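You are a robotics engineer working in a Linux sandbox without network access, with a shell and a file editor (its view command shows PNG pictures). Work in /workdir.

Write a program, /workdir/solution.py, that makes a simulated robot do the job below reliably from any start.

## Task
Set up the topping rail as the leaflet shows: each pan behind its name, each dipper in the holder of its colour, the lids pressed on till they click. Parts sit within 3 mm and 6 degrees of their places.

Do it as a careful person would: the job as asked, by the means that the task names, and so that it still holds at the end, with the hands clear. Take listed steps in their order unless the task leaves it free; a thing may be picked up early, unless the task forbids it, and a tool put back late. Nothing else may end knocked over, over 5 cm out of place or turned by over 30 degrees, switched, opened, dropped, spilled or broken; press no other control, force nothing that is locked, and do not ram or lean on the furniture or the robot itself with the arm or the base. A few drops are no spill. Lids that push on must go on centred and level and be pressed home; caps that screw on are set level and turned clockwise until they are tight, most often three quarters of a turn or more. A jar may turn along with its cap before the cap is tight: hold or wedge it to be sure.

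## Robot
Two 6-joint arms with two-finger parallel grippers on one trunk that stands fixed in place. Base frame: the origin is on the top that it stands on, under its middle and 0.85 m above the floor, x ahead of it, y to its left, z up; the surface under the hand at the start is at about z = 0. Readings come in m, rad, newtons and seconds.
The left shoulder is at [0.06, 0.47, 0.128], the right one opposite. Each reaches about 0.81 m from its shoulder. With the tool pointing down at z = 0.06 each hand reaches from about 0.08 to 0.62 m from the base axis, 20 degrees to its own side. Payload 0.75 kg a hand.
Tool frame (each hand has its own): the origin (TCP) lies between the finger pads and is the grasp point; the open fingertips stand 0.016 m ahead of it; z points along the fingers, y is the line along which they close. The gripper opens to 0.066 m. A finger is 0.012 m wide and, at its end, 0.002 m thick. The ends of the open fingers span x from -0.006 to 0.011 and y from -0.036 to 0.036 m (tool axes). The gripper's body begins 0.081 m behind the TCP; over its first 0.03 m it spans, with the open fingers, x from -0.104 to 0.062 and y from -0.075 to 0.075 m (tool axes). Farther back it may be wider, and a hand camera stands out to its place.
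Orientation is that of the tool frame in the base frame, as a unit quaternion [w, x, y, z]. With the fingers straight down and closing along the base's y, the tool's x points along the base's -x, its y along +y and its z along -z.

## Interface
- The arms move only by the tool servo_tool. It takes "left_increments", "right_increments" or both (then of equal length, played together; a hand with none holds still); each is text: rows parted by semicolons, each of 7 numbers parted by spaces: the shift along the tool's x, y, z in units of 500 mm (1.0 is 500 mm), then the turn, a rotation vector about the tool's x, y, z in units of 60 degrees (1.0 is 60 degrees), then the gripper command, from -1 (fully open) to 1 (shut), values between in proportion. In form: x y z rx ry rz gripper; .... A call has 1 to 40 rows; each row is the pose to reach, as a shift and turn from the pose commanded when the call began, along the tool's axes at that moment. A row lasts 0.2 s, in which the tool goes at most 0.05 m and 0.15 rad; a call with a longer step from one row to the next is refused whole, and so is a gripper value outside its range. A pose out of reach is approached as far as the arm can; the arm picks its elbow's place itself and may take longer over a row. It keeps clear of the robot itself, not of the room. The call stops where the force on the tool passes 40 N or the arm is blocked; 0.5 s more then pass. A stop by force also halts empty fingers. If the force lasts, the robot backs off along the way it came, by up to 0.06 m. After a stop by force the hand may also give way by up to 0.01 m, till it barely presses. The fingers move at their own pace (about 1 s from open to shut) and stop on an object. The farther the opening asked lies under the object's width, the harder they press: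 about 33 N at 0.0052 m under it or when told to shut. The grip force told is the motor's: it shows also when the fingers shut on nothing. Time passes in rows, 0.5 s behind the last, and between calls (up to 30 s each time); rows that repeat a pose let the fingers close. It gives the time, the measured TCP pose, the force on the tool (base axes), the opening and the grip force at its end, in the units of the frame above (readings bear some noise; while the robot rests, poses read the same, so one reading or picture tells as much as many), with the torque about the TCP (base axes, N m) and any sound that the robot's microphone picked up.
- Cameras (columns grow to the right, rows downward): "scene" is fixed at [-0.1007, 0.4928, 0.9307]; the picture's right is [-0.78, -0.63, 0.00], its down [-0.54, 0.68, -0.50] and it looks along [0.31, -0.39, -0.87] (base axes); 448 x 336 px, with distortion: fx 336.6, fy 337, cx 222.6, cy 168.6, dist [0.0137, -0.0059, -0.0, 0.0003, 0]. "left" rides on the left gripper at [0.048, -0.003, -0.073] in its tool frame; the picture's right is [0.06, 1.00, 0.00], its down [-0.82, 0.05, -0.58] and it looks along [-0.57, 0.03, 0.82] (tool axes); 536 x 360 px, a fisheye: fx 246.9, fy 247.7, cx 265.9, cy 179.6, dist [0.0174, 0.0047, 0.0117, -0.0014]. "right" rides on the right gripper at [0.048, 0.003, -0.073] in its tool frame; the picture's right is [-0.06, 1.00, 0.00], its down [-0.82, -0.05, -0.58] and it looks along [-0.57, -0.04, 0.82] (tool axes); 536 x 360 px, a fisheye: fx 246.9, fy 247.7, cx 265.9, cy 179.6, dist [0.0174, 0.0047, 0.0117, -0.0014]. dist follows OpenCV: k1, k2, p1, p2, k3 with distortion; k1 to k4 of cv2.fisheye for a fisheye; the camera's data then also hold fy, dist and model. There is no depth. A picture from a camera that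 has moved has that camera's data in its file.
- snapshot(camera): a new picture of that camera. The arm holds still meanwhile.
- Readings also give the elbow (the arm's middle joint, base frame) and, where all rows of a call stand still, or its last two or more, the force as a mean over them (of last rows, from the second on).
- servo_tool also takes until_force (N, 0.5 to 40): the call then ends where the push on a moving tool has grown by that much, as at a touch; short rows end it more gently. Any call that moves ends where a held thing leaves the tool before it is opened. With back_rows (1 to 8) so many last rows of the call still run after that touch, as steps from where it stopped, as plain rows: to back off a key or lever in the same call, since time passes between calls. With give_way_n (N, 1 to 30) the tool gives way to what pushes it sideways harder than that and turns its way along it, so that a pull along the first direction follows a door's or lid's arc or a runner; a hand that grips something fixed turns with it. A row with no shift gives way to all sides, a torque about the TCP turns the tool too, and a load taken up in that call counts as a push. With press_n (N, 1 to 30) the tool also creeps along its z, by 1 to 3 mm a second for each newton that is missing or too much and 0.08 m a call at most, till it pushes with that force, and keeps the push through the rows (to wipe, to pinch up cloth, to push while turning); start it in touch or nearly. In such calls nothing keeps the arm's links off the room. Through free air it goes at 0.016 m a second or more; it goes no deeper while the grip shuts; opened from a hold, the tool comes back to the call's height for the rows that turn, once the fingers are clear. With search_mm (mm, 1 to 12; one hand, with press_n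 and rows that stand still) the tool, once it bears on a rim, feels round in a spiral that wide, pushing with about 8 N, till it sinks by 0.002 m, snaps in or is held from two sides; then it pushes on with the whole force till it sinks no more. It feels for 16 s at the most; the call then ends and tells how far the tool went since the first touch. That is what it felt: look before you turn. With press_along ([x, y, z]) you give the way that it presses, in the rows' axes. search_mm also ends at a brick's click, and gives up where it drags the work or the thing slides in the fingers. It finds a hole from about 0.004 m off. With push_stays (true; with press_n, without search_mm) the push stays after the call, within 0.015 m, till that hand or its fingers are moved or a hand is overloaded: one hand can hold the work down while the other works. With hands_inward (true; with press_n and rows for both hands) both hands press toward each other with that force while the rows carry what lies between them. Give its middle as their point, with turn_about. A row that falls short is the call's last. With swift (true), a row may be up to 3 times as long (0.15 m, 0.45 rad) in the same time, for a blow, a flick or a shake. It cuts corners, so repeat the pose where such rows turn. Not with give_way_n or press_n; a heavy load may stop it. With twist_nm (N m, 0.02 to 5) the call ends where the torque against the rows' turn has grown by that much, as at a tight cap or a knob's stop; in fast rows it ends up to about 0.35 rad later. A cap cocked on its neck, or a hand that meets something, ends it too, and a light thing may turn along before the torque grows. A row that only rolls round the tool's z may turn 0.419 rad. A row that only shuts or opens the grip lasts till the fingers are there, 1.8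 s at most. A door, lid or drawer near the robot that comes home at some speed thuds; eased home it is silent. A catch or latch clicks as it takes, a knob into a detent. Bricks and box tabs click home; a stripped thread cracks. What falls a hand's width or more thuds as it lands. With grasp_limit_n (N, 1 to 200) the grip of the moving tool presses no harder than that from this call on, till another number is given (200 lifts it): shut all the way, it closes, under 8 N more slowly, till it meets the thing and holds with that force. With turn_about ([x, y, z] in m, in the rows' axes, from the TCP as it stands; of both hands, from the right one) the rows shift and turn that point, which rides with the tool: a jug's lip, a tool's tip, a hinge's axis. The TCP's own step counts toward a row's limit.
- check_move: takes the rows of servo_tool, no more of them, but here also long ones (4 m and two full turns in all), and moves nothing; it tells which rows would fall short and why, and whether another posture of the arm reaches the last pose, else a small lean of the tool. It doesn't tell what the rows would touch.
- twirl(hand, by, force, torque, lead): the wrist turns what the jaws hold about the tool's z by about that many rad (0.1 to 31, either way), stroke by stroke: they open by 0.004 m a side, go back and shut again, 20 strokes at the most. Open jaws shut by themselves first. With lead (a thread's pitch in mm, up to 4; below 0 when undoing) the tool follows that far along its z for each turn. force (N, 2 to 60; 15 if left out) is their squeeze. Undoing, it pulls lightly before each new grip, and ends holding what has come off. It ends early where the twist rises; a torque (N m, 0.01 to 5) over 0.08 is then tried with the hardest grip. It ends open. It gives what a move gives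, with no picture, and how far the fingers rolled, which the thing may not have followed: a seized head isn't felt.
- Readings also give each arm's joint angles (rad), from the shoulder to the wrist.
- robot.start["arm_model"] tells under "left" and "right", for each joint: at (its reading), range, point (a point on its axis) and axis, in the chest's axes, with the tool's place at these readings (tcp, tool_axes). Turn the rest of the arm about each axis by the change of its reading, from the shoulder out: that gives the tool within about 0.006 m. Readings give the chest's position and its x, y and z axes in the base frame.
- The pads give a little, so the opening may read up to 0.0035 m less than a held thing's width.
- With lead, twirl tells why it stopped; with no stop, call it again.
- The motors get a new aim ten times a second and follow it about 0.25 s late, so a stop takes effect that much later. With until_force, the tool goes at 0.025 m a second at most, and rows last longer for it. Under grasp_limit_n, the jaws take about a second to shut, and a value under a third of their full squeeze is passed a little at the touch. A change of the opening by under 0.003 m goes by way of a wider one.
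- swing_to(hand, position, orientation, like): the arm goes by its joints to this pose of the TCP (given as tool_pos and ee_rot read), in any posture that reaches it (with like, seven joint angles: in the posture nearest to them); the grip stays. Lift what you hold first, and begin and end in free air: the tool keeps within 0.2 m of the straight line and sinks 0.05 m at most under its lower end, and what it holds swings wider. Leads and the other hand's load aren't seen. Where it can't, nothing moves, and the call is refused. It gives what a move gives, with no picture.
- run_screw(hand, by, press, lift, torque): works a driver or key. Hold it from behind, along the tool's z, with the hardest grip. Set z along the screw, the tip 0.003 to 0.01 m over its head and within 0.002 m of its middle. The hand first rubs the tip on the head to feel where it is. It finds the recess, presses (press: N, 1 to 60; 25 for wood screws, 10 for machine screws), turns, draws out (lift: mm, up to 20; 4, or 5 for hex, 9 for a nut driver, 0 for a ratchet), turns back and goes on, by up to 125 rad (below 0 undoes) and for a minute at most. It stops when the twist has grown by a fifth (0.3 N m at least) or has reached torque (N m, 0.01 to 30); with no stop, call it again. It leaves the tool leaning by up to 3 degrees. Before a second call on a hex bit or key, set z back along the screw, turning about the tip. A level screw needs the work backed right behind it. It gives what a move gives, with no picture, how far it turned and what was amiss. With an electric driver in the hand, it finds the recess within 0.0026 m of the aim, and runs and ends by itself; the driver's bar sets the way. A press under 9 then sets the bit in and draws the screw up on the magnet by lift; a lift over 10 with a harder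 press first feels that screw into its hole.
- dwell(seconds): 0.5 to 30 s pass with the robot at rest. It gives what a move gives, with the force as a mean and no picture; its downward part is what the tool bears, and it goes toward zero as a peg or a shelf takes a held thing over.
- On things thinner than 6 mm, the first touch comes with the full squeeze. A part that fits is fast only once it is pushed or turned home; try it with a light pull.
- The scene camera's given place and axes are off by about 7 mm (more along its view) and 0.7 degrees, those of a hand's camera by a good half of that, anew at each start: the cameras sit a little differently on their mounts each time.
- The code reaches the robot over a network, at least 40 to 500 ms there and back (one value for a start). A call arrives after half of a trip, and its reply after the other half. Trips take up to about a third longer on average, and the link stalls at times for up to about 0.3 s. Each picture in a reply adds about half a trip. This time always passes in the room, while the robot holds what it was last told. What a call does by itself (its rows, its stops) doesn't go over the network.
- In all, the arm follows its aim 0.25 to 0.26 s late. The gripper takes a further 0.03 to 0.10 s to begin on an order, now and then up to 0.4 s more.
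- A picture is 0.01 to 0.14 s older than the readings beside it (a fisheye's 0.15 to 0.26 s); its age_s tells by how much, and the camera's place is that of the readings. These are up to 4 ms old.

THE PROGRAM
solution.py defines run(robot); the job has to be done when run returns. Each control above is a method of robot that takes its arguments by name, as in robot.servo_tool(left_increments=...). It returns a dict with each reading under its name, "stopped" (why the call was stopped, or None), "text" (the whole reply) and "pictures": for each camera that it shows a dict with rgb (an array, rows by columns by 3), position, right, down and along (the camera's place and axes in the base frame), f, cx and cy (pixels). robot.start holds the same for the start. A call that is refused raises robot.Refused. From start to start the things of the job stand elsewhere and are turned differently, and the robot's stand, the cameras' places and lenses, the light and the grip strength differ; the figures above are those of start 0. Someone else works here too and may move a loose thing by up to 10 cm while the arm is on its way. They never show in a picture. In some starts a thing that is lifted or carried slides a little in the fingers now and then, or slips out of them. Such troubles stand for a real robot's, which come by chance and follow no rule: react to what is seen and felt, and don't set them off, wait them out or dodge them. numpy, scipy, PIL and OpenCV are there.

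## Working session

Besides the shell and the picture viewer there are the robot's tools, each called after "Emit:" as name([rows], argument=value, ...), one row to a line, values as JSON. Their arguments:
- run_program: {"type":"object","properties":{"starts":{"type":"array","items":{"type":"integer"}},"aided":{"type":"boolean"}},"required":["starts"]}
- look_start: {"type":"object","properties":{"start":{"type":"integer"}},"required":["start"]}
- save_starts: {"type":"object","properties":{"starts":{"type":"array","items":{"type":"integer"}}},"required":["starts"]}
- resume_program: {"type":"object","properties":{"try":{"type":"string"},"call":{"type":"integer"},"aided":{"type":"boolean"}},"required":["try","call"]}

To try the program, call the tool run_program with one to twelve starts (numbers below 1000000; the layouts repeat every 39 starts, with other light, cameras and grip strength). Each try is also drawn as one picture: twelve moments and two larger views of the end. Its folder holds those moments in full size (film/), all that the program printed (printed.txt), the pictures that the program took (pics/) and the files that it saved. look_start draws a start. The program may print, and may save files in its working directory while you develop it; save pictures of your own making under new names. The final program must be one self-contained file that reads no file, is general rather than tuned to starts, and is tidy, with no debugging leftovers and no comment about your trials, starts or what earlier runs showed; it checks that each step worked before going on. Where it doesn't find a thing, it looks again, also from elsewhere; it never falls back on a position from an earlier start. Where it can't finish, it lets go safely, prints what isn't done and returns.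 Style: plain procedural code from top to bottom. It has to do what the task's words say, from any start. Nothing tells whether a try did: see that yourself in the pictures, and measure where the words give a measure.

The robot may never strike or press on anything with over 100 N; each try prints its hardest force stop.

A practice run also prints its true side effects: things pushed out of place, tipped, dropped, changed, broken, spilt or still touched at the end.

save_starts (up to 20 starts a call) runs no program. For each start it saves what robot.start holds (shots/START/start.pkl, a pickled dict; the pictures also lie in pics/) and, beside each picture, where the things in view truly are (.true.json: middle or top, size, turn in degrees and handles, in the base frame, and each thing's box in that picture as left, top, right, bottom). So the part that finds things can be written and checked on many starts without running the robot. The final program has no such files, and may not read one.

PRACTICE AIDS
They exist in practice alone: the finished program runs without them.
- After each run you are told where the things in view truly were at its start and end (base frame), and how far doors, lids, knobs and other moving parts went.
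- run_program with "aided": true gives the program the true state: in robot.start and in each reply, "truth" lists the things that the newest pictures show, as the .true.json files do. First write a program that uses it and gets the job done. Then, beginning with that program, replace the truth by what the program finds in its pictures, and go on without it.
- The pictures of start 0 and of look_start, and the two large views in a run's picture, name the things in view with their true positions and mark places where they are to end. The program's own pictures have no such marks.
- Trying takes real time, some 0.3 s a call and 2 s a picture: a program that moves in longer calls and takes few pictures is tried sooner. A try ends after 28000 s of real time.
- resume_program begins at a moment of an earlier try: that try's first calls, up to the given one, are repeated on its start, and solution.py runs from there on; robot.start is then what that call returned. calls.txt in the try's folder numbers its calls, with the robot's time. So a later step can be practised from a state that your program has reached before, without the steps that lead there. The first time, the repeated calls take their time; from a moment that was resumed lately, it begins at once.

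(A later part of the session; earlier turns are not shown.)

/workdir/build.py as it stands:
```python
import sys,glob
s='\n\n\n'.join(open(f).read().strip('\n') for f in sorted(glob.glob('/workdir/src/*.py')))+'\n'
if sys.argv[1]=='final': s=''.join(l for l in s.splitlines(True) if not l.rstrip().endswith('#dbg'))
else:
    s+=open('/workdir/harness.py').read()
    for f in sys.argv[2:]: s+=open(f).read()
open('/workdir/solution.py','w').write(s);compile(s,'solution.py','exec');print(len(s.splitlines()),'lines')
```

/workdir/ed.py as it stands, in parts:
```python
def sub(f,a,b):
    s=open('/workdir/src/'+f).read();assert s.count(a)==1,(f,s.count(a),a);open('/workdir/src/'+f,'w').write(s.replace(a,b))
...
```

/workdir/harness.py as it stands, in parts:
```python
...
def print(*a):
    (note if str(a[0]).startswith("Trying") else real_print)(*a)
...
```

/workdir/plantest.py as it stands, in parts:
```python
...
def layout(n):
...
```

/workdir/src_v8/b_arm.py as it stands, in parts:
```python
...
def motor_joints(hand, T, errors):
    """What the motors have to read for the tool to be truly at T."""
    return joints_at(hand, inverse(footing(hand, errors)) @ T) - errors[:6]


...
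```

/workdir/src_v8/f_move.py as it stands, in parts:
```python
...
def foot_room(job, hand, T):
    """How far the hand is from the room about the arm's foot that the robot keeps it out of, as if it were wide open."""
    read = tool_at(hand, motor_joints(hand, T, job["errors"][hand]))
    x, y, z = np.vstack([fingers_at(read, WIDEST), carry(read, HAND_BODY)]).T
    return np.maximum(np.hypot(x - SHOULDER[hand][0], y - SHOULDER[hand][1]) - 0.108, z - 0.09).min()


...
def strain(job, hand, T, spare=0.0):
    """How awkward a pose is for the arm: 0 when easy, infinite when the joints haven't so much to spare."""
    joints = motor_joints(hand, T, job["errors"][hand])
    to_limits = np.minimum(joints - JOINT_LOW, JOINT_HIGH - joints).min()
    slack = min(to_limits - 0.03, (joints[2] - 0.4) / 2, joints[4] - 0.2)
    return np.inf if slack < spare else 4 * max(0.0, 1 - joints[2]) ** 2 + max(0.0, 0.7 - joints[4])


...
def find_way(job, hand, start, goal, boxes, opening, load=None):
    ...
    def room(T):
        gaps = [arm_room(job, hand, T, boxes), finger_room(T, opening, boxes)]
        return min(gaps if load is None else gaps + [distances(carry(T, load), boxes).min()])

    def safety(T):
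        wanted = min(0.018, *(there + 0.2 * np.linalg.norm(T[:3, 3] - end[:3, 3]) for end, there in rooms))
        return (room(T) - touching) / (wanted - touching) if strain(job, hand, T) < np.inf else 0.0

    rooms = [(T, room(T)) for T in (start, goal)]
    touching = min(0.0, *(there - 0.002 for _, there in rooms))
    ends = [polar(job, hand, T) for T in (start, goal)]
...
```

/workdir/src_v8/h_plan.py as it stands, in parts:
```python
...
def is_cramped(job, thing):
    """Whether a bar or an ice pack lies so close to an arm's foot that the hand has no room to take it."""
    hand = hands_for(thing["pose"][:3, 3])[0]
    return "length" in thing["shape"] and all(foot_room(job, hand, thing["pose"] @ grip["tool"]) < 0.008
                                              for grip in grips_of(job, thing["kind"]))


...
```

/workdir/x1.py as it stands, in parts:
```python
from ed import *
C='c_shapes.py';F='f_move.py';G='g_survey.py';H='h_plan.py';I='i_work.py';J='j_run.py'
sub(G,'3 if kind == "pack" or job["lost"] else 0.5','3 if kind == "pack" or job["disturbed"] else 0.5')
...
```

```bash
cd /workdir; export OMP_NUM_THREADS=1 OPENBLAS_NUM_THREADS=1; cat > /tmp/e.py <<'EOF'
from ed import *
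sub('f_move.py','''        return (room(T) - touching) / (wanted - touching) if strain(job, hand, T) < np.inf else 0.0

    rooms = [(T, room(T)) for T in (start, goal)]
''','''        most = 1.0 if elbow(T) > straightest else 0.8
        return min(most, (room(T) - touching) / (wanted - touching)) if strain(job, hand, T) < np.inf else 0.0

    def elbow(T):
        return motor_joints(hand, T, job["errors"][hand])[2]

    # With the elbow nearly straight, the joints' friction reads as a large force.
    straightest = min(0.55, elbow(start) - 0.1, elbow(goal) - 0.1)
    rooms = [(T, room(T)) for T in (start, goal)]
''')
sub('f_move.py','''"""How far the hand is from the room about the arm's foot that the robot keeps it out of, as if it were wide open."""''','''"""How far the hand, taken as wide open, is from the room about the arm's foot that the robot keeps it out of."""''')
EOF
PYTHONPATH=/workdir python /tmp/e.py; python build.py final; python lint.py
cat > y18.py <<'EOF'
from plantest import *
for n in range(39):
    job=layout(n)
    c=[(t['kind'],t['pose'][:2,3]) for t in job['things'] if is_cramped(job,t)]
    if c: print(n,c)
EOF
(timeout 100 python plantest.py "[2,19,28]" > p0.txt 2>&1 &); timeout 100 python y18.py; timeout 70 python plantest.py "[1,30]"; sleep 20; cat p0.txt
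```

```text
2064 lines
unused global run
4 blanks 0 dbg 0
28 [('bar', array([ 0.07, -0.34]))]
1 pack: l8 l32 | bar: r0 r24b-10 | pan: l0 l10 l30 | lid: r0 r12 r24 | dipper: r20 r20 r0>(11,0) l10 29s 0 []
30 pack: r24b-7 l8 | bar: l12 r12 | pan: l0 l10 l10>(13,0) r10 | lid: r12 r24 r0>(13,0) l0 | dipper: r0 r20 l45 24s 0 []
2 pack: l16 l32 | bar: r12 r12>(13,0) l0 | pan: l10 l10 l0>(13,0) r10 | lid: r12 r24 r0>(13,0) l0 | dipper: r0 r20 l45 46s 0 []/workdir/lint.py:19: SyntaxWarning: invalid escape sequence '\('
  print('4 blanks',len(re.findall('\n\n\n\n',s)),'dbg',len(re.findall('dbg|note\(|seen\(|checkpoint|open\(',s)))
```

```bash
cd /workdir; cp solution.py final_v4.py; rm -rf src_v8; cp -r src src_v8; cat p0.txt
```

```text
2 pack: l16 l32 | bar: r12 r12>(13,0) l0 | pan: l10 l10 l0>(13,0) r10 | lid: r12 r24 r0>(13,0) l0 | dipper: r0 r20 l45 46s 0 []
```

Emit:
run_program(starts=[106,136,232,233,234,235,236,237,239,240,241,262], aided=false)

```text
start 106: the program ran to its end; ended at 1515 s after 649 calls; force stops 0; side effects: none; picture: runs/036_start106/film.png
truly, at the start (base frame, m): topping rail middle [0.266, -0.049, 0.043], turned -21.0 degrees; tapioca pan middle [0.399, 0.196, 0.033], turned -82.0 degrees; dipper middle [0.219, -0.312, 0.064], turned -87.0 degrees; mango jelly pan middle [0.231, 0.32, 0.033], turned -86.0 degrees; dipper middle [0.281, -0.308, 0.064], turned -87.0 degrees; red bean pan middle [0.387, 0.325, 0.033], turned -83.0 degrees; dipper middle [0.157, -0.316, 0.064], turned -87.0 degrees; ice pack middle [0.266, 0.225, 0.017], turned -176.0 degrees; support bar middle [0.211, -0.37, 0.013], turned -87.0 degrees; ice pack middle [0.036, 0.2, 0.011], turned 122.0 degrees; support bar middle [0.066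, -0.345, 0.007], turned -95.0 degrees; pan lid middle [0.368, -0.356, 0.02], turned -87.0 degrees; pan lid middle [0.376, -0.478, 0.02], turned -87.0 degrees; pan lid middle [0.237, -0.48, 0.02], turned 41.0 degrees; right topping tray middle [0.284, -0.411, 0.005], turned -87.0 degrees; topping rail leaflet middle [0.605, -0.057, 0.133], turned -93.0 degrees
truly, at the end (base frame, m): topping rail middle [0.266, -0.049, 0.043], turned -21.0 degrees; tapioca pan middle [0.191, 0.011, 0.062], turned 160.0 degrees; dipper middle [0.161, -0.072, 0.08], turned -21.0 degrees; mango jelly pan middle [0.276, -0.024, 0.062], turned -20.0 degrees; dipper middle [0.246, -0.103, 0.08], turned -20.0 degrees; red bean pan middle [0.361, -0.056, 0.062], turned 159.0 degrees; dipper middle [0.328, -0.136, 0.08], turned -20.0 degrees; ice pack middle [0.22, -0.002, 0.017], turned -21.0 degrees; support bar middle [0.318, -0.038, 0.078], turned 160.0 degrees; ice pack middle [0.338, -0.045, 0.017], turned -20.0 degrees; support bar middle [0.234, -0.006, 0.078], turned -21.0 degrees; pan lid middle [0.276, -0.024, 0.096], turned 160.0 degrees; pan lid middle [0.191, 0.011, 0.096], turned 160.0 degrees; pan lid middle [0.361, -0.056, 0.096], turned -21.0 degrees; right topping tray middle [0.284, -0.411, 0.005], turned -87.0 degrees; water pitcher lid middle [0.566, 0.488, 0.288], turned -111.0 degrees
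truly, parts that move: coffee scale power key slides from 0 (shut) to 2 (open) mm: -0 at the start, -0 to -0 on the way, -0 at the end; coffee scale tare key slides from 0 (shut) to 2 (open) mm: -0 at the start, -0 to -0 on the way, -0 at the end; pocket scale tare key slides from 0 (shut) to 2 (open) mm: -0 at the start, -0 to -0 on the way, -0 at the end; middle bench drawer slides from 0 (shut) to 340 (open) mm: 0 at the start, 0 to 0 on the way, 0 at the end
The rail is set up.

start 136: the program ran to its end; ended at 1558 s after 641 calls; force stops 0; side effects: none; picture: runs/036_start136/film.png
truly, at the start (base frame, m): topping rail middle [0.324, 0.013, 0.043], turned 178.0 degrees; tapioca pan middle [0.44, 0.265, 0.033], turned -89.0 degrees; dipper middle [0.271, -0.183, 0.064], turned -102.0 degrees; mango jelly pan middle [0.286, 0.407, 0.033], turned -93.0 degrees; dipper middle [0.331, -0.196, 0.064], turned -102.0 degrees; red bean pan middle [0.441, 0.395, 0.033], turned -90.0 degrees; dipper middle [0.21, -0.171, 0.064], turned -102.0 degrees; ice pack middle [0.325, 0.271, 0.017], turned -91.0 degrees; support bar middle [0.614, -0.222, 0.007], turned 30.0 degrees; ice pack middle [0.072, 0.159, 0.011], turned -77.0 degrees; support bar middle [0.217, -0.271, 0.013], turned 64.0 degrees; pan lid middle [0.402, -0.266, 0.02], turned -102.0 degrees; pan lid middle [0.377, -0.385, 0.02], turned -102.0 degrees; pan lid middle [0.221, -0.36, 0.02], turned -102.0 degrees; right topping tray middle [0.306, -0.296, 0.005], turned -102.0 degrees; left topping tray middle [0.36, 0.336, 0.005], turned -91.0 degrees
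truly, at the end (base frame, m): topping rail middle [0.324, 0.013, 0.043], turned 178.0 degrees; tapioca pan middle [0.414, -0.018, 0.062], turned 178.0 degrees; dipper middle [0.415, 0.069, 0.08], turned 178.0 degrees; mango jelly pan middle [0.322, -0.015, 0.062], turned 178.0 degrees; dipper middle [0.325, 0.071, 0.08], turned 180.0 degrees; red bean pan middle [0.232, -0.012, 0.062], turned 178.0 degrees; dipper middle [0.235, 0.074, 0.08], turned 179.0 degrees; ice pack middle [0.257, -0.012, 0.017], turned 179.0 degrees; support bar middle [0.278, -0.012, 0.078], turned 179.0 degrees; ice pack middle [0.381, -0.017, 0.017], turned 178.0 degrees; support bar middle [0.369, -0.016, 0.078], turned -2.0 degrees; pan lid middle [0.232, -0.012, 0.096], turned -2.0 degrees; pan lid middle [0.322, -0.015, 0.096], turned 179.0 degrees; pan lid middle [0.414, -0.018, 0.096], turned 179.0 degrees; left topping tray middle [0.36, 0.336, 0.005], turned -91.0 degrees; right topping tray middle [0.306, -0.296, 0.005], turned -102.0 degrees
truly, parts that move: middle bench drawer slides from 0 (shut) to 340 (open) mm: 0 at the start, 0 to 0 on the way, 0 at the end; coffee scale power key slides from 0 (shut) to 2 (open) mm: -0 at the start, -0 to -0 on the way, -0 at the end; coffee scale tare key slides from 0 (shut) to 2 (open) mm: -0 at the start, -0 to -0 on the way, -0 at the end; pocket scale tare key slides from 0 (shut) to 2 (open) mm: -0 at the start, -0 to -0 on the way, -0 at the end
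The rail is set up.

start 232: the program ran to its end; ended at 1360 s after 601 calls; force stops 0; side effects: none; picture: runs/036_start232/film.png
truly, at the start (base frame, m): topping rail middle [0.293, -0.065, 0.043], turned -85.0 degrees; tapioca pan middle [0.361, 0.183, 0.033], turned -85.0 degrees; dipper middle [0.24, -0.268, 0.064], turned -89.0 degrees; mango jelly pan middle [0.213, 0.325, 0.033], turned 148.0 degrees; dipper middle [0.302, -0.267, 0.064], turned -89.0 degrees; red bean pan middle [0.355, 0.313, 0.033], turned -86.0 degrees; dipper middle [0.178, -0.27, 0.064], turned -89.0 degrees; ice pack middle [0.246, 0.182, 0.017], turned -87.0 degrees; support bar middle [0.449, -0.073, 0.007], turned 11.0 degrees; ice pack middle [0.022, -0.146, 0.011], turned -108.0 degrees; support bar middle [0.107, -0.302, 0.007], turned -8.0 degrees; pan lid middle [0.387, -0.318, 0.02], turned -89.0 degrees; pan lid middle [0.39, -0.44, 0.02], turned -89.0 degrees; pan lid middle [0.232, -0.451, 0.02], turned -89.0 degrees; water pitcher lid middle [0.566, 0.488, 0.288], turned -111.0 degrees; water pitcher middle [0.549, 0.494, 0.15], turned -111.0 degrees
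truly, at the end (base frame, m): topping rail middle [0.293, -0.065, 0.043], turned -85.0 degrees; tapioca pan middle [0.311, 0.026, 0.062], turned -85.0 degrees; dipper middle [0.227, 0.019, 0.08], turned -85.0 degrees; mango jelly pan middle [0.321, -0.063, 0.062], turned -84.0 degrees; dipper middle [0.235, -0.072, 0.08], turned -85.0 degrees; red bean pan middle [0.33, -0.154, 0.062], turned 95.0 degrees; dipper middle [0.243, -0.16, 0.08], turned -85.0 degrees; support bar middle [0.325, -0.108, 0.078], turned -85.0 degrees; support bar middle [0.317, -0.018, 0.078], turned 95.0 degrees; pan lid middle [0.321, -0.063, 0.096], turned 96.0 degrees; pan lid middle [0.311, 0.026, 0.096], turned 95.0 degrees; pan lid middle [0.33, -0.154, 0.096], turned 95.0 degrees; right topping tray middle [0.301, -0.37, 0.005], turned -89.0 degrees; water pitcher lid middle [0.566, 0.488, 0.288], turned -111.0 degrees; water pitcher middle [0.549, 0.494, 0.15], turned -111.0 degrees; left topping tray middle [0.277, 0.249, 0.005], turned -87.0 degrees
truly, parts that move: coffee scale tare key slides from 0 (shut) to 2 (open) mm: -0 at the start, -0 to -0 on the way, -0 at the end; pocket scale tare key slides from 0 (shut) to 2 (open) mm: -0 at the start, -0 to -0 on the way, -0 at the end; middle bench drawer slides from 0 (shut) to 340 (open) mm: 0 at the start, 0 to 0 on the way, 0 at the end
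The rail is set up.

start 233: the program ran to its end; ended at 1504 s after 608 calls; force stops 0; side effects: none; picture: runs/036_start233/film.png
truly, at the start (base frame, m): topping rail middle [0.35, 0.0, 0.043], turned -89.0 degrees; tapioca pan middle [0.41, 0.228, 0.033], turned -92.0 degrees; dipper middle [0.227, -0.234, 0.064], turned -79.0 degrees; mango jelly pan middle [0.265, 0.378, 0.033], turned -96.0 degrees; dipper middle [0.288, -0.223, 0.064], turned -79.0 degrees; red bean pan middle [0.419, 0.357, 0.033], turned -93.0 degrees; dipper middle [0.166, -0.246, 0.064], turned -79.0 degrees; ice pack middle [0.295, 0.241, 0.017], turned -94.0 degrees; support bar middle [0.127, -0.303, 0.007], turned -171.0 degrees; ice pack middle [0.144, 0.041, 0.011], turned -143.0 degrees; support bar middle [0.169, -0.05, 0.007], turned -103.0 degrees; pan lid middle [0.397, -0.246, 0.02], turned -144.0 degrees; pan lid middle [0.403, -0.379, 0.02], turned -79.0 degrees; pan lid middle [0.249, -0.416, 0.02], turned -79.0 degrees; right topping tray middle [0.303, -0.325, 0.005], turned -79.0 degrees; left topping tray middle [0.335, 0.303, 0.005], turned -94.0 degrees
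truly, at the end (base frame, m): topping rail middle [0.35, 0.0, 0.043], turned -89.0 degrees; tapioca pan middle [0.375, 0.089, 0.062], turned 90.0 degrees; dipper middle [0.29, 0.09, 0.08], turned -89.0 degrees; mango jelly pan middle [0.376, -0.001, 0.062], turned 91.0 degrees; dipper middle [0.291, -0.003, 0.08], turned -89.0 degrees; red bean pan middle [0.378, -0.091, 0.062], turned 91.0 degrees; dipper middle [0.292, -0.09, 0.08], turned -89.0 degrees; support bar middle [0.378, -0.045, 0.078], turned -89.0 degrees; support bar middle [0.377, 0.045, 0.078], turned -89.0 degrees; pan lid middle [0.376, -0.001, 0.097], turned 90.0 degrees; pan lid middle [0.378, -0.091, 0.096], turned 91.0 degrees; pan lid middle [0.375, 0.089, 0.096], turned -89.0 degrees; right topping tray middle [0.303, -0.325, 0.005], turned -79.0 degrees; left topping tray middle [0.335, 0.303, 0.005], turned -94.0 degrees; water pitcher lid middle [0.616, 0.538, 0.288], turned -111.0 degrees; water pitcher middle [0.599, 0.544, 0.15], turned -111.0 degrees
truly, parts that move: coffee scale tare key slides from 0 (shut) to 2 (open) mm: -0 at the start, -0 to -0 on the way, -0 at the end; coffee scale power key slides from 0 (shut) to 2 (open) mm: -0 at the start, -0 to -0 on the way, -0 at the end; middle bench drawer slides from 0 (shut) to 340 (open) mm: 0 at the start, 0 to 0 on the way, 0 at the end
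Trying again, as the pack isn't where it was.
The rail is set up.

start 234: the program ran to its end; ended at 1487 s after 676 calls; force stops 0; side effects: none; picture: runs/036_start234/film.png
truly, at the start (base frame, m): topping rail middle [0.335, 0.041, 0.043], turned -90.0 degrees; tapioca pan middle [0.421, 0.324, 0.033], turned -78.0 degrees; dipper middle [0.3, -0.161, 0.064], turned -89.0 degrees; mango jelly pan middle [0.244, 0.435, 0.033], turned -82.0 degrees; dipper middle [0.362, -0.16, 0.064], turned -89.0 degrees; red bean pan middle [0.398, 0.452, 0.033], turned -79.0 degrees; dipper middle [0.238, -0.162, 0.064], turned -89.0 degrees; ice pack middle [0.133, 0.103, 0.011], turned -58.0 degrees; support bar middle [0.289, -0.219, 0.013], turned -89.0 degrees; ice pack middle [0.481, 0.029, 0.011], turned -82.0 degrees; support bar middle [0.144, -0.228, 0.007], turned -176.0 degrees; pan lid middle [0.447, -0.211, 0.02], turned -89.0 degrees; pan lid middle [0.43, -0.315, 0.02], turned 90.0 degrees; pan lid middle [0.292, -0.344, 0.02], turned -89.0 degrees; right topping tray middle [0.36, -0.263, 0.005], turned -89.0 degrees; left topping tray middle [0.33, 0.379, 0.005], turned -80.0 degrees
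truly, at the end (base frame, m): topping rail middle [0.335, 0.041, 0.043], turned -90.0 degrees; tapioca pan middle [0.362, 0.13, 0.062], turned 90.0 degrees; dipper middle [0.279, 0.13, 0.08], turned -91.0 degrees; mango jelly pan middle [0.362, 0.039, 0.062], turned 89.0 degrees; dipper middle [0.277, 0.042, 0.08], turned -90.0 degrees; red bean pan middle [0.361, -0.05, 0.062], turned 90.0 degrees; dipper middle [0.277, -0.049, 0.08], turned -91.0 degrees; ice pack middle [0.363, -0.025, 0.017], turned -91.0 degrees; support bar middle [0.362, -0.005, 0.078], turned -90.0 degrees; ice pack middle [0.364, 0.101, 0.017], turned -91.0 degrees; support bar middle [0.362, 0.085, 0.078], turned -90.0 degrees; pan lid middle [0.362, 0.039, 0.096], turned -90.0 degrees; pan lid middle [0.361, -0.05, 0.096], turned 90.0 degrees; pan lid middle [0.362, 0.13, 0.096], turned 90.0 degrees; left topping tray middle [0.33, 0.379, 0.005], turned -80.0 degrees; right topping tray middle [0.36, -0.263, 0.005], turned -89.0 degrees
truly, parts that move: middle bench drawer slides from 0 (shut) to 340 (open) mm: 0 at the start, 0 to 0 on the way, 0 at the end; coffee scale tare key slides from 0 (shut) to 2 (open) mm: -0 at the start, -0 to -0 on the way, -0 at the end; coffee scale power key slides from 0 (shut) to 2 (open) mm: -0 at the start, -0 to -0 on the way, -0 at the end
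Trying again, as the fingers didn't get to the pack.
Trying again, as the lid isn't where it was.
The rail is set up.

start 235: the program ran to its end; ended at 1323 s after 613 calls; force stops 0; side effects: none; picture: runs/036_start235/film.png
truly, at the start (base frame, m): topping rail middle [0.326, 0.023, 0.043], turned 177.0 degrees; tapioca pan middle [0.388, 0.2, 0.033], turned -90.0 degrees; dipper middle [0.276, -0.254, 0.064], turned -88.0 degrees; mango jelly pan middle [0.239, 0.347, 0.033], turned -94.0 degrees; dipper middle [0.338, -0.252, 0.064], turned -88.0 degrees; red bean pan middle [0.394, 0.33, 0.033], turned -91.0 degrees; dipper middle [0.214, -0.257, 0.064], turned -88.0 degrees; ice pack middle [0.273, 0.21, 0.017], turned -92.0 degrees; support bar middle [0.29, -0.335, 0.013], turned 81.0 degrees; ice pack middle [0.115, 0.034, 0.011], turned 72.0 degrees; support bar middle [0.062, -0.278, 0.007], turned 54.0 degrees; pan lid middle [0.438, -0.299, 0.02], turned 74.0 degrees; pan lid middle [0.429, -0.423, 0.02], turned -88.0 degrees; pan lid middle [0.281, -0.431, 0.02], turned -167.0 degrees; right topping tray middle [0.338, -0.355, 0.005], turned -88.0 degrees; left topping tray middle [0.311, 0.274, 0.005], turned -92.0 degrees
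truly, at the end (base frame, m): topping rail middle [0.326, 0.023, 0.043], turned 177.0 degrees; tapioca pan middle [0.415, -0.01, 0.062], turned 177.0 degrees; dipper middle [0.418, 0.076, 0.08], turned 177.0 degrees; mango jelly pan middle [0.324, -0.006, 0.062], turned 178.0 degrees; dipper middle [0.329, 0.082, 0.08], turned 178.0 degrees; red bean pan middle [0.235, -0.002, 0.062], turned 177.0 degrees; dipper middle [0.238, 0.085, 0.08], turned 177.0 degrees; ice pack middle [0.26, -0.001, 0.017], turned 178.0 degrees; support bar middle [0.37, -0.007, 0.078], turned -3.0 degrees; ice pack middle [0.385, -0.007, 0.017], turned 176.0 degrees; support bar middle [0.279, -0.003, 0.078], turned 178.0 degrees; pan lid middle [0.415, -0.01, 0.096], turned -2.0 degrees; pan lid middle [0.324, -0.006, 0.096], turned -2.0 degrees; pan lid middle [0.235, -0.002, 0.096], turned -3.0 degrees; right topping tray middle [0.338, -0.355, 0.005], turned -88.0 degrees; water pitcher lid middle [0.566, 0.538, 0.288], turned -111.0 degrees
truly, parts that move: coffee scale tare key slides from 0 (shut) to 2 (open) mm: -0 at the start, -0 to -0 on the way, -0 at the end; pocket scale tare key slides from 0 (shut) to 2 (open) mm: -0 at the start, -0 to -0 on the way, -0 at the end; middle bench drawer slides from 0 (shut) to 340 (open) mm: 0 at the start, 0 to 0 on the way, 0 at the end
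The rail is set up.

start 236: the program ran to its end; ended at 1651 s after 680 calls; force stops 0; side effects: none; picture: runs/036_start236/film.png
truly, at the start (base frame, m): topping rail middle [0.35, 0.044, 0.043], turned -90.0 degrees; tapioca pan middle [0.456, 0.28, 0.033], turned -25.0 degrees; dipper middle [0.265, -0.15, 0.064], turned -92.0 degrees; mango jelly pan middle [0.28, 0.415, 0.033], turned -89.0 degrees; dipper middle [0.327, -0.152, 0.064], turned -92.0 degrees; red bean pan middle [0.435, 0.414, 0.033], turned -86.0 degrees; dipper middle [0.203, -0.148, 0.064], turned -92.0 degrees; ice pack middle [0.057, 0.29, 0.011], turned 103.0 degrees; support bar middle [0.576, -0.356, 0.007], turned -45.0 degrees; ice pack middle [0.112, 0.138, 0.011], turned -140.0 degrees; support bar middle [0.23, -0.261, 0.013], turned 95.0 degrees; pan lid middle [0.409, -0.209, 0.02], turned -92.0 degrees; pan lid middle [0.404, -0.33, 0.02], turned -92.0 degrees; pan lid middle [0.246, -0.333, 0.02], turned -92.0 degrees; left topping tray middle [0.358, 0.35, 0.005], turned -87.0 degrees; right topping tray middle [0.319, -0.255, 0.005], turned -92.0 degrees
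truly, at the end (base frame, m): topping rail middle [0.35, 0.044, 0.043], turned -90.0 degrees; tapioca pan middle [0.377, 0.135, 0.062], turned 89.0 degrees; dipper middle [0.292, 0.134, 0.08], turned -90.0 degrees; mango jelly pan middle [0.377, 0.043, 0.062], turned -90.0 degrees; dipper middle [0.293, 0.044, 0.08], turned -90.0 degrees; red bean pan middle [0.377, -0.047, 0.062], turned 90.0 degrees; dipper middle [0.292, -0.045, 0.08], turned -90.0 degrees; ice pack middle [0.378, 0.105, 0.017], turned -90.0 degrees; support bar middle [0.378, 0.089, 0.078], turned 90.0 degrees; support bar middle [0.378, -0.001, 0.078], turned -90.0 degrees; pan lid middle [0.377, 0.135, 0.096], turned 89.0 degrees; pan lid middle [0.377, 0.043, 0.096], turned 89.0 degrees; pan lid middle [0.377, -0.047, 0.096], turned 90.0 degrees; left topping tray middle [0.358, 0.35, 0.005], turned -87.0 degrees; right topping tray middle [0.319, -0.255, 0.005], turned -92.0 degrees; water pitcher lid middle [0.616, 0.588, 0.288], turned -111.0 degrees
truly, parts that move: middle bench drawer slides from 0 (shut) to 340 (open) mm: 0 at the start, 0 to 0 on the way, 0 at the end; coffee scale tare key slides from 0 (shut) to 2 (open) mm: -0 at the start, -0 to -0 on the way, -0 at the end; coffee scale power key slides from 0 (shut) to 2 (open) mm: -0 at the start, -0 to -0 on the way, -0 at the end; pocket scale power key slides from 0 (shut) to 2 (open) mm: -0 at the start, -0 to -0 on the way, -0 at the end; pocket scale tare key slides from 0 (shut) to 2 (open) mm: -0 at the start, -0 to -0 on the way, -0 at the end
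The rail is set up.

start 237: the program ran to its end; ended at 1453 s after 632 calls; force stops 0; side effects: none; picture: runs/036_start237/film.png
truly, at the start (base frame, m): topping rail middle [0.294, -0.111, 0.043], turned 90.0 degrees; tapioca pan middle [0.36, 0.123, 0.033], turned -95.0 degrees; dipper middle [0.237, -0.359, 0.064], turned -89.0 degrees; mango jelly pan middle [0.224, 0.281, 0.033], turned -99.0 degrees; dipper middle [0.299, -0.358, 0.064], turned -89.0 degrees; red bean pan middle [0.376, 0.252, 0.033], turned -96.0 degrees; dipper middle [0.175, -0.361, 0.064], turned -89.0 degrees; ice pack middle [0.247, 0.142, 0.017], turned -97.0 degrees; support bar middle [0.226, -0.418, 0.013], turned -89.0 degrees; ice pack middle [0.045, -0.152, 0.011], turned -56.0 degrees; support bar middle [0.227, -0.46, 0.013], turned -89.0 degrees; pan lid middle [0.384, -0.409, 0.02], turned -89.0 degrees; pan lid middle [0.387, -0.531, 0.02], turned -89.0 degrees; pan lid middle [0.229, -0.543, 0.02], turned -89.0 degrees; water pitcher lid middle [0.566, 0.438, 0.288], turned -111.0 degrees; water pitcher middle [0.549, 0.444, 0.15], turned -111.0 degrees
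truly, at the end (base frame, m): topping rail middle [0.294, -0.111, 0.043], turned 90.0 degrees; tapioca pan middle [0.267, -0.203, 0.062], turned -90.0 degrees; dipper middle [0.353, -0.203, 0.08], turned 90.0 degrees; mango jelly pan middle [0.266, -0.112, 0.062], turned -90.0 degrees; dipper middle [0.35, -0.112, 0.08], turned 90.0 degrees; red bean pan middle [0.265, -0.022, 0.062], turned 90.0 degrees; dipper middle [0.35, -0.022, 0.08], turned 90.0 degrees; ice pack middle [0.267, -0.047, 0.017], turned 91.0 degrees; support bar middle [0.266, -0.066, 0.078], turned -90.0 degrees; support bar middle [0.267, -0.157, 0.078], turned -90.0 degrees; pan lid middle [0.265, -0.022, 0.096], turned -90.0 degrees; pan lid middle [0.267, -0.203, 0.096], turned -89.0 degrees; pan lid middle [0.266, -0.112, 0.096], turned -90.0 degrees; right topping tray middle [0.297, -0.461, 0.005], turned -89.0 degrees; water pitcher lid middle [0.566, 0.438, 0.288], turned -111.0 degrees; water pitcher middle [0.549, 0.444, 0.15], turned -111.0 degrees
truly, parts that move: pocket scale power key slides from 0 (shut) to 2 (open) mm: -0 at the start, -0 to -0 on the way, -0 at the end; coffee scale tare key slides from 0 (shut) to 2 (open) mm: -0 at the start, -0 to -0 on the way, -0 at the end; pocket scale tare key slides from 0 (shut) to 2 (open) mm: -0 at the start, -0 to -0 on the way, -0 at the end; middle bench drawer slides from 0 (shut) to 340 (open) mm: 0 at the start, 0 to 0 on the way, 0 at the end
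Trying again, as the pan isn't where it was.
The rail is set up.

start 239: the program ran to its end; ended at 1530 s after 618 calls; force stops 0; side effects: none; picture: runs/036_start239/film.png
truly, at the start (base frame, m): topping rail middle [0.346, 0.043, 0.043], turned -96.0 degrees; tapioca pan middle [0.382, 0.295, 0.033], turned -96.0 degrees; dipper middle [0.287, -0.162, 0.064], turned -90.0 degrees; mango jelly pan middle [0.248, 0.455, 0.033], turned -100.0 degrees; dipper middle [0.349, -0.162, 0.064], turned -90.0 degrees; red bean pan middle [0.4, 0.424, 0.033], turned -97.0 degrees; dipper middle [0.225, -0.162, 0.064], turned -90.0 degrees; ice pack middle [0.109, 0.125, 0.011], turned -163.0 degrees; support bar middle [0.168, -0.031, 0.007], turned -140.0 degrees; ice pack middle [0.191, 0.326, 0.017], turned -98.0 degrees; support bar middle [0.242, -0.446, 0.007], turned 86.0 degrees; pan lid middle [0.433, -0.215, 0.02], turned -90.0 degrees; pan lid middle [0.433, -0.337, 0.02], turned -90.0 degrees; pan lid middle [0.275, -0.345, 0.02], turned -90.0 degrees; left topping tray middle [0.312, 0.375, 0.005], turned -98.0 degrees; right topping tray middle [0.345, -0.265, 0.005], turned -90.0 degrees
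truly, at the end (base frame, m): topping rail middle [0.346, 0.043, 0.043], turned -96.0 degrees; tapioca pan middle [0.384, 0.13, 0.062], turned 84.0 degrees; dipper middle [0.296, 0.136, 0.08], turned -96.0 degrees; mango jelly pan middle [0.374, 0.039, 0.062], turned 85.0 degrees; dipper middle [0.288, 0.048, 0.08], turned -96.0 degrees; red bean pan middle [0.366, -0.05, 0.062], turned 84.0 degrees; dipper middle [0.281, -0.041, 0.08], turned -96.0 degrees; ice pack middle [0.367, -0.026, 0.017], turned -96.0 degrees; support bar middle [0.377, 0.084, 0.078], turned 84.0 degrees; ice pack middle [0.379, 0.101, 0.017], turned -96.0 degrees; support bar middle [0.369, -0.005, 0.078], turned -96.0 degrees; pan lid middle [0.384, 0.13, 0.096], turned 84.0 degrees; pan lid middle [0.366, -0.05, 0.096], turned -96.0 degrees; pan lid middle [0.374, 0.039, 0.096], turned -95.0 degrees; left topping tray middle [0.312, 0.375, 0.005], turned -98.0 degrees; right topping tray middle [0.345, -0.265, 0.005], turned -90.0 degrees
truly, parts that move: middle bench drawer slides from 0 (shut) to 340 (open) mm: 0 at the start, 0 to 0 on the way, 0 at the end; coffee scale power key slides from 0 (shut) to 2 (open) mm: -0 at the start, -0 to -0 on the way, -0 at the end; coffee scale tare key slides from 0 (shut) to 2 (open) mm: -0 at the start, -0 to -0 on the way, -0 at the end
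Trying again, as the bar isn't where it was.
The rail is set up.

start 240: the program ran to its end; ended at 1190 s after 543 calls; force stops 0; side effects: none; picture: runs/036_start240/film.png
truly, at the start (base frame, m): topping rail middle [0.356, -0.014, 0.043], turned -86.0 degrees; tapioca pan middle [0.417, 0.239, 0.033], turned -68.0 degrees; dipper middle [0.305, -0.233, 0.064], turned -100.0 degrees; mango jelly pan middle [0.266, 0.363, 0.033], turned -89.0 degrees; dipper middle [0.366, -0.244, 0.064], turned -100.0 degrees; red bean pan middle [0.422, 0.36, 0.033], turned -86.0 degrees; dipper middle [0.244, -0.222, 0.064], turned -100.0 degrees; ice pack middle [0.312, 0.229, 0.017], turned -87.0 degrees; support bar middle [0.183, -0.003, 0.007], turned 64.0 degrees; ice pack middle [0.136, 0.129, 0.011], turned -30.0 degrees; support bar middle [0.136, -0.099, 0.007], turned -128.0 degrees; pan lid middle [0.44, -0.31, 0.02], turned -100.0 degrees; pan lid middle [0.419, -0.43, 0.02], turned -100.0 degrees; pan lid middle [0.262, -0.411, 0.02], turned -100.0 degrees; left topping tray middle [0.344, 0.296, 0.005], turned -87.0 degrees; right topping tray middle [0.344, -0.344, 0.005], turned -100.0 degrees
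truly, at the end (base frame, m): topping rail middle [0.356, -0.014, 0.043], turned -86.0 degrees; tapioca pan middle [0.378, 0.077, 0.062], turned -85.0 degrees; dipper middle [0.292, 0.073, 0.08], turned -86.0 degrees; mango jelly pan middle [0.384, -0.013, 0.062], turned 94.0 degrees; dipper middle [0.3, -0.019, 0.08], turned -86.0 degrees; red bean pan middle [0.392, -0.103, 0.062], turned 94.0 degrees; dipper middle [0.304, -0.108, 0.08], turned -86.0 degrees; support bar middle [0.381, 0.032, 0.078], turned 94.0 degrees; support bar middle [0.387, -0.057, 0.078], turned -86.0 degrees; pan lid middle [0.392, -0.103, 0.096], turned 94.0 degrees; pan lid middle [0.378, 0.077, 0.096], turned -85.0 degrees; pan lid middle [0.384, -0.013, 0.096], turned 94.0 degrees; right topping tray middle [0.344, -0.344, 0.005], turned -100.0 degrees; left topping tray middle [0.344, 0.296, 0.005], turned -87.0 degrees; water pitcher lid middle [0.616, 0.538, 0.288], turned -111.0 degrees; water pitcher middle [0.599, 0.544, 0.15], turned -111.0 degrees
truly, parts that move: coffee scale tare key slides from 0 (shut) to 2 (open) mm: -0 at the start, -0 to -0 on the way, -0 at the end; coffee scale power key slides from 0 (shut) to 2 (open) mm: -0 at the start, -0 to -0 on the way, -0 at the end; middle bench drawer slides from 0 (shut) to 340 (open) mm: 0 at the start, 0 to 0 on the way, 0 at the end
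The rail is set up.

start 241: the program ran to its end; ended at 1334 s after 612 calls; force stops 0; side effects: none; picture: runs/036_start241/film.png
truly, at the start (base frame, m): topping rail middle [0.3, -0.057, 0.043], turned -89.0 degrees; tapioca pan middle [0.447, 0.198, 0.033], turned -81.0 degrees; dipper middle [0.268, -0.257, 0.064], turned -89.0 degrees; mango jelly pan middle [0.276, 0.318, 0.033], turned -85.0 degrees; dipper middle [0.33, -0.256, 0.064], turned -89.0 degrees; red bean pan middle [0.431, 0.327, 0.033], turned -82.0 degrees; dipper middle [0.206, -0.258, 0.064], turned -89.0 degrees; ice pack middle [0.333, 0.189, 0.017], turned -83.0 degrees; support bar middle [0.474, -0.618, 0.007], turned 113.0 degrees; ice pack middle [0.255, 0.179, 0.017], turned -83.0 degrees; support bar middle [0.098, -0.125, 0.007], turned 123.0 degrees; pan lid middle [0.415, -0.307, 0.02], turned -89.0 degrees; pan lid middle [0.429, -0.439, 0.02], turned 101.0 degrees; pan lid middle [0.275, -0.422, 0.02], turned 137.0 degrees; left topping tray middle [0.359, 0.258, 0.005], turned -83.0 degrees; right topping tray middle [0.328, -0.359, 0.005], turned -89.0 degrees
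truly, at the end (base frame, m): topping rail middle [0.3, -0.057, 0.043], turned -89.0 degrees; tapioca pan middle [0.326, 0.032, 0.062], turned -90.0 degrees; dipper middle [0.242, 0.033, 0.08], turned -90.0 degrees; mango jelly pan middle [0.328, -0.057, 0.062], turned -89.0 degrees; dipper middle [0.243, -0.057, 0.08], turned -90.0 degrees; red bean pan middle [0.328, -0.147, 0.062], turned 91.0 degrees; dipper middle [0.244, -0.147, 0.08], turned -90.0 degrees; support bar middle [0.328, -0.101, 0.078], turned -89.0 degrees; support bar middle [0.328, -0.012, 0.078], turned -90.0 degrees; pan lid middle [0.328, -0.147, 0.096], turned 90.0 degrees; pan lid middle [0.326, 0.032, 0.096], turned -90.0 degrees; pan lid middle [0.328, -0.057, 0.096], turned -89.0 degrees; right topping tray middle [0.328, -0.359, 0.005], turned -89.0 degrees; left topping tray middle [0.359, 0.258, 0.005], turned -83.0 degrees; water pitcher lid middle [0.616, 0.488, 0.288], turned -111.0 degrees; water pitcher middle [0.599, 0.494, 0.15], turned -111.0 degrees
truly, parts that move: middle bench drawer slides from 0 (shut) to 340 (open) mm: 0 at the start, 0 to 0 on the way, 0 at the end; coffee scale tare key slides from 0 (shut) to 2 (open) mm: -0 at the start, -0 to -0 on the way, -0 at the end
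Trying again, as the right arm was stopped: stopped in row 8 (right hand): the held thing left the tool; the commanded pose is now the measured one.
The rail is set up.

start 262: the program ran to its end; ended at 1536 s after 658 calls; force stops 0; side effects: none; picture: runs/036_start262/film.png
truly, at the start (base frame, m): topping rail middle [0.266, -0.049, 0.043], turned -21.0 degrees; tapioca pan middle [0.399, 0.196, 0.033], turned -82.0 degrees; dipper middle [0.219, -0.312, 0.064], turned -87.0 degrees; mango jelly pan middle [0.231, 0.32, 0.033], turned -86.0 degrees; dipper middle [0.281, -0.308, 0.064], turned -87.0 degrees; red bean pan middle [0.387, 0.325, 0.033], turned -83.0 degrees; dipper middle [0.157, -0.316, 0.064], turned -87.0 degrees; ice pack middle [0.266, 0.225, 0.017], turned -176.0 degrees; support bar middle [0.211, -0.37, 0.013], turned -87.0 degrees; ice pack middle [0.036, 0.2, 0.011], turned 122.0 degrees; support bar middle [0.066, -0.345, 0.007], turned -95.0 degrees; pan lid middle [0.368, -0.356, 0.02], turned -87.0 degrees; pan lid middle [0.376, -0.478, 0.02], turned -87.0 degrees; pan lid middle [0.237, -0.48, 0.02], turned 41.0 degrees; right topping tray middle [0.284, -0.411, 0.005], turned -87.0 degrees; left topping tray middle [0.313, 0.258, 0.005], turned -84.0 degrees
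truly, at the end (base frame, m): topping rail middle [0.266, -0.048, 0.043], turned -21.0 degrees; tapioca pan middle [0.191, 0.009, 0.062], turned 160.0 degrees; dipper middle [0.162, -0.072, 0.08], turned -20.0 degrees; mango jelly pan middle [0.276, -0.023, 0.062], turned 160.0 degrees; dipper middle [0.246, -0.103, 0.08], turned -20.0 degrees; red bean pan middle [0.361, -0.055, 0.062], turned 159.0 degrees; dipper middle [0.331, -0.134, 0.08], turned -21.0 degrees; ice pack middle [0.219, 0.0, 0.017], turned -21.0 degrees; support bar middle [0.234, -0.006, 0.078], turned -21.0 degrees; ice pack middle [0.338, -0.045, 0.017], turned -20.0 degrees; support bar middle [0.319, -0.038, 0.078], turned -21.0 degrees; pan lid middle [0.276, -0.023, 0.096], turned 160.0 degrees; pan lid middle [0.191, 0.009, 0.096], turned 159.0 degrees; pan lid middle [0.361, -0.055, 0.096], turned -21.0 degrees; right topping tray middle [0.284, -0.411, 0.005], turned -87.0 degrees; water pitcher lid middle [0.566, 0.488, 0.288], turned -111.0 degrees
truly, parts that move: coffee scale power key slides from 0 (shut) to 2 (open) mm: -0 at the start, -0 to -0 on the way, -0 at the end; coffee scale tare key slides from 0 (shut) to 2 (open) mm: -0 at the start, -0 to -0 on the way, -0 at the end; pocket scale tare key slides from 0 (shut) to 2 (open) mm: -0 at the start, -0 to -0 on the way, -0 at the end; middle bench drawer slides from 0 (shut) to 340 (open) mm: 0 at the start, 0 to 0 on the way, 0 at the end
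Trying again, as the bar isn't where it was.
The rail is set up.
```

```bash
cd /workdir; cat meas.py; python meas.py <<'EOF'
106;266 -49 -21;P 191 11 62 160;D 161 -72 80 -21;P 276 -24 62 -20;D 246 -103 80 -20;P 361 -56 62 159;D 328 -136 80 -20;K 220 -2 17 -21;B 318 -38 78 160;K 338 -45 17 -20;B 234 -6 78 -21;L 276 -24 96 160;L 191 11 96 160;L 361 -56 96 -21
136;324 13 178;P 414 -18 62 178;D 415 69 80 178;P 322 -15 62 178;D 325 71 80 180;P 232 -12 62 178;D 235 74 80 179;K 257 -12 17 179;B 278 -12 78 179;K 381 -17 17 178;B 369 -16 78 -2;L 232 -12 96 -2;L 322 -15 96 179;L 414 -18 96 179
232;293 -65 -85;P 311 26 62 -85;D 227 19 80 -85;P 321 -63 62 -84;D 235 -72 80 -85;P 330 -154 62 95;D 243 -160 80 -85;B 325 -108 78 -85;B 317 -18 78 95;L 321 -63 96 96;L 311 26 96 95;L 330 -154 96 95
233;350 0 -89;P 375 89 62 90;D 290 90 80 -89;P 376 -1 62 91;D 291 -3 80 -89;P 378 -91 62 91;D 292 -90 80 -89;B 378 -45 78 -89;B 377 45 78 -89;L 376 -1 97 90;L 378 -91 96 91;L 375 89 96 -89
234;335 41 -90;P 362 130 62 90;D 279 130 80 -91;P 362 39 62 89;D 277 42 80 -90;P 361 -50 62 90;D 277 -49 80 -91;K 363 -25 17 -91;B 362 -5 78 -90;K 364 101 17 -91;B 362 85 78 -90;L 362 39 96 -90;L 361 -50 96 90;L 362 130 96 90
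235;326 23 177;P 415 -10 62 177;D 418 76 80 177;P 324 -6 62 178;D 329 82 80 178;P 235 -2 62 177;D 238 85 80 177;K 260 -1 17 178;B 370 -7 78 -3;K 385 -7 17 176;B 279 -3 78 178;L 415 -10 96 -2;L 324 -6 96 -2;L 235 -2 96 -3
236;350 44 -90;P 377 135 62 89;D 292 134 80 -90;P 377 43 62 -90;D 293 44 80 -90;P 377 -47 62 90;D 292 -45 80 -90;K 378 105 17 -90;B 378 89 78 90;B 378 -1 78 -90;L 377 135 96 89;L 377 43 96 89;L 377 -47 96 90
237;294 -111 90;P 267 -203 62 -90;D 353 -203 80 90;P 266 -112 62 -90;D 350 -112 80 90;P 265 -22 62 90;D 350 -22 80 90;K 267 -47 17 91;B 266 -66 78 -90;B 267 -157 78 -90;L 265 -22 96 -90;L 267 -203 96 -89;L 266 -112 96 -90
239;346 43 -96;P 384 130 62 84;D 296 136 80 -96;P 374 39 62 85;D 288 48 80 -96;P 366 -50 62 84;D 281 -41 80 -96;K 367 -26 17 -96;B 377 84 78 84;K 379 101 17 -96;B 369 -5 78 -96;L 384 130 96 84;L 366 -50 96 -96;L 374 39 96 -95
240;356 -14 -86;P 378 77 62 -85;D 292 73 80 -86;P 384 -13 62 94;D 300 -19 80 -86;P 392 -103 62 94;D 304 -108 80 -86;B 381 32 78 94;B 387 -57 78 -86;L 392 -103 96 94;L 378 77 96 -85;L 384 -13 96 94
241;300 -57 -89;P 326 32 62 -90;D 242 33 80 -90;P 328 -57 62 -89;D 243 -57 80 -90;P 328 -147 62 91;D 244 -147 80 -90;B 328 -101 78 -89;B 328 -12 78 -90;L 328 -147 96 90;L 326 32 96 -90;L 328 -57 96 -89
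262;266 -48 -21;P 191 9 62 160;D 162 -72 80 -20;P 276 -23 62 160;D 246 -103 80 -20;P 361 -55 62 159;D 331 -134 80 -21;K 219 0 17 -21;B 234 -6 78 -21;K 338 -45 17 -20;B 319 -38 78 -21;L 276 -23 96 160;L 191 9 96 159;L 361 -55 96 -21
EOF
```

```text
import numpy as np, sys
# each line: start; rail x y yaw; then kind x y z yaw ... (mm, degrees)
def check(text):
    for line in text.strip().split('\n'):
        f=[s.split() for s in line.split(';')]
        name=f[0][0]; rx,ry,ra=map(float,f[1]); things=[(t[0],*map(float,t[1:])) for t in f[2:]]
        goals={'P':[(-90,27.3),(0,27.3),(90,27.3)],'L':[(-90,27.3),(0,27.3),(90,27.3)],'B':[(-45,27.3),(45,27.3)],'K':[(-60.2,27.3),(65,27.3)],'D':[(-90,-58),(0,-58),(90,-58)]}
        zs={'P':62,'L':96,'B':78,'K':17,'D':80}
        best=None
        for da in np.arange(-.5,.51,.05):
          for dx in (-.5,-.25,0,.25,.5):
            for dy in (-.5,-.25,0,.25,.5):
              a=np.radians(ra+da); R=np.array([[np.cos(a),np.sin(a)],[-np.sin(a),np.cos(a)]]); out=[]
              for k,x,y,z,yaw in things:
                p=R@[x-rx-dx,y-ry-dy]; g=min(goals[k],key=lambda g:np.hypot(*(p-g)))
                out.append((k,np.hypot(*(p-g)),z-zs[k],(yaw-ra+(180 if k in'KD' else 90))%(360 if k in 'KD' else 180)-(180 if k in'KD' else 90)))
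              c=sum(o[1]**2*(4 if o[0]=='B' else 1) for o in out)
              if best is None or c<best[0]: best=(c,out,da)
              if abs(da)<1e-6 and dx==0 and dy==0: plain=out
        print(name,'plain',' '.join('%s%.1f'%(k,max(o[1] for o in plain if o[0]==k)) for k in 'KBPLD' if any(o[0]==k for o in plain)),
              '| rounding fitted',' '.join('%s%.1f'%(k,max(o[1] for o in best[1] if o[0]==k)) for k in 'KBPLD' if any(o[0]==k for o in plain)),
              '| dz',max(abs(o[2]) for o in plain),'yaw',max(abs(o[3]) for o in plain))
if __name__=='__main__': check(sys.stdin.read())
106 plain K2.4 B1.7 P2.4 L2.4 D1.4 | rounding fitted K1.9 B1.2 P2.0 L2.0 D1.8 | dz 0.0 yaw 1.0
136 plain K2.3 B1.0 P1.4 L1.4 D1.5 | rounding fitted K2.1 B1.2 P1.4 L1.4 D1.2 | dz 0.0 yaw 2.0
232 plain B1.0 P2.6 L2.6 D2.0 | rounding fitted B0.6 P1.7 L1.7 D1.3 | dz 0.0 yaw 1.0
233 plain B0.7 P2.0 L2.0 D2.2 | rounding fitted B0.8 P1.2 L1.2 D1.9 | dz 1.0 yaw 1.0
234 plain K1.7 B1.0 P2.0 L2.0 D2.2 | rounding fitted K1.3 B0.7 P1.3 L1.3 D1.6 | dz 0.0 yaw 1.0
235 plain K0.5 B1.3 P2.5 L2.5 D1.3 | rounding fitted K0.9 B0.6 P1.4 L1.4 D1.7 | dz 0.0 yaw 1.0
236 plain K1.1 B0.7 P1.0 L1.0 D1.0 | rounding fitted K0.9 B0.5 P1.3 L1.3 D0.9 | dz 0.0 yaw 1.0
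237 plain K1.0 B1.0 P2.0 L2.0 D2.2 | rounding fitted K1.4 B0.8 P1.3 L1.3 D2.1 | dz 0.0 yaw 1.0
239 plain K1.6 B1.2 P2.3 L2.3 D3.1 | rounding fitted K1.3 B1.2 P1.8 L1.8 D2.2 | dz 0.0 yaw 1.0
240 plain B1.2 P2.7 L2.7 D2.1 | rounding fitted B0.5 P2.1 L2.1 D1.8 | dz 0.0 yaw 1.0
241 plain B1.6 P1.5 L1.5 D1.9 | rounding fitted B0.8 P1.6 L1.6 D0.9 | dz 0.0 yaw 1.0
262 plain K1.7 B1.4 P1.2 L1.2 D2.3 | rounding fitted K1.5 B0.8 P1.2 L1.2 D1.3 | dz 0.0 yaw 1.0
```

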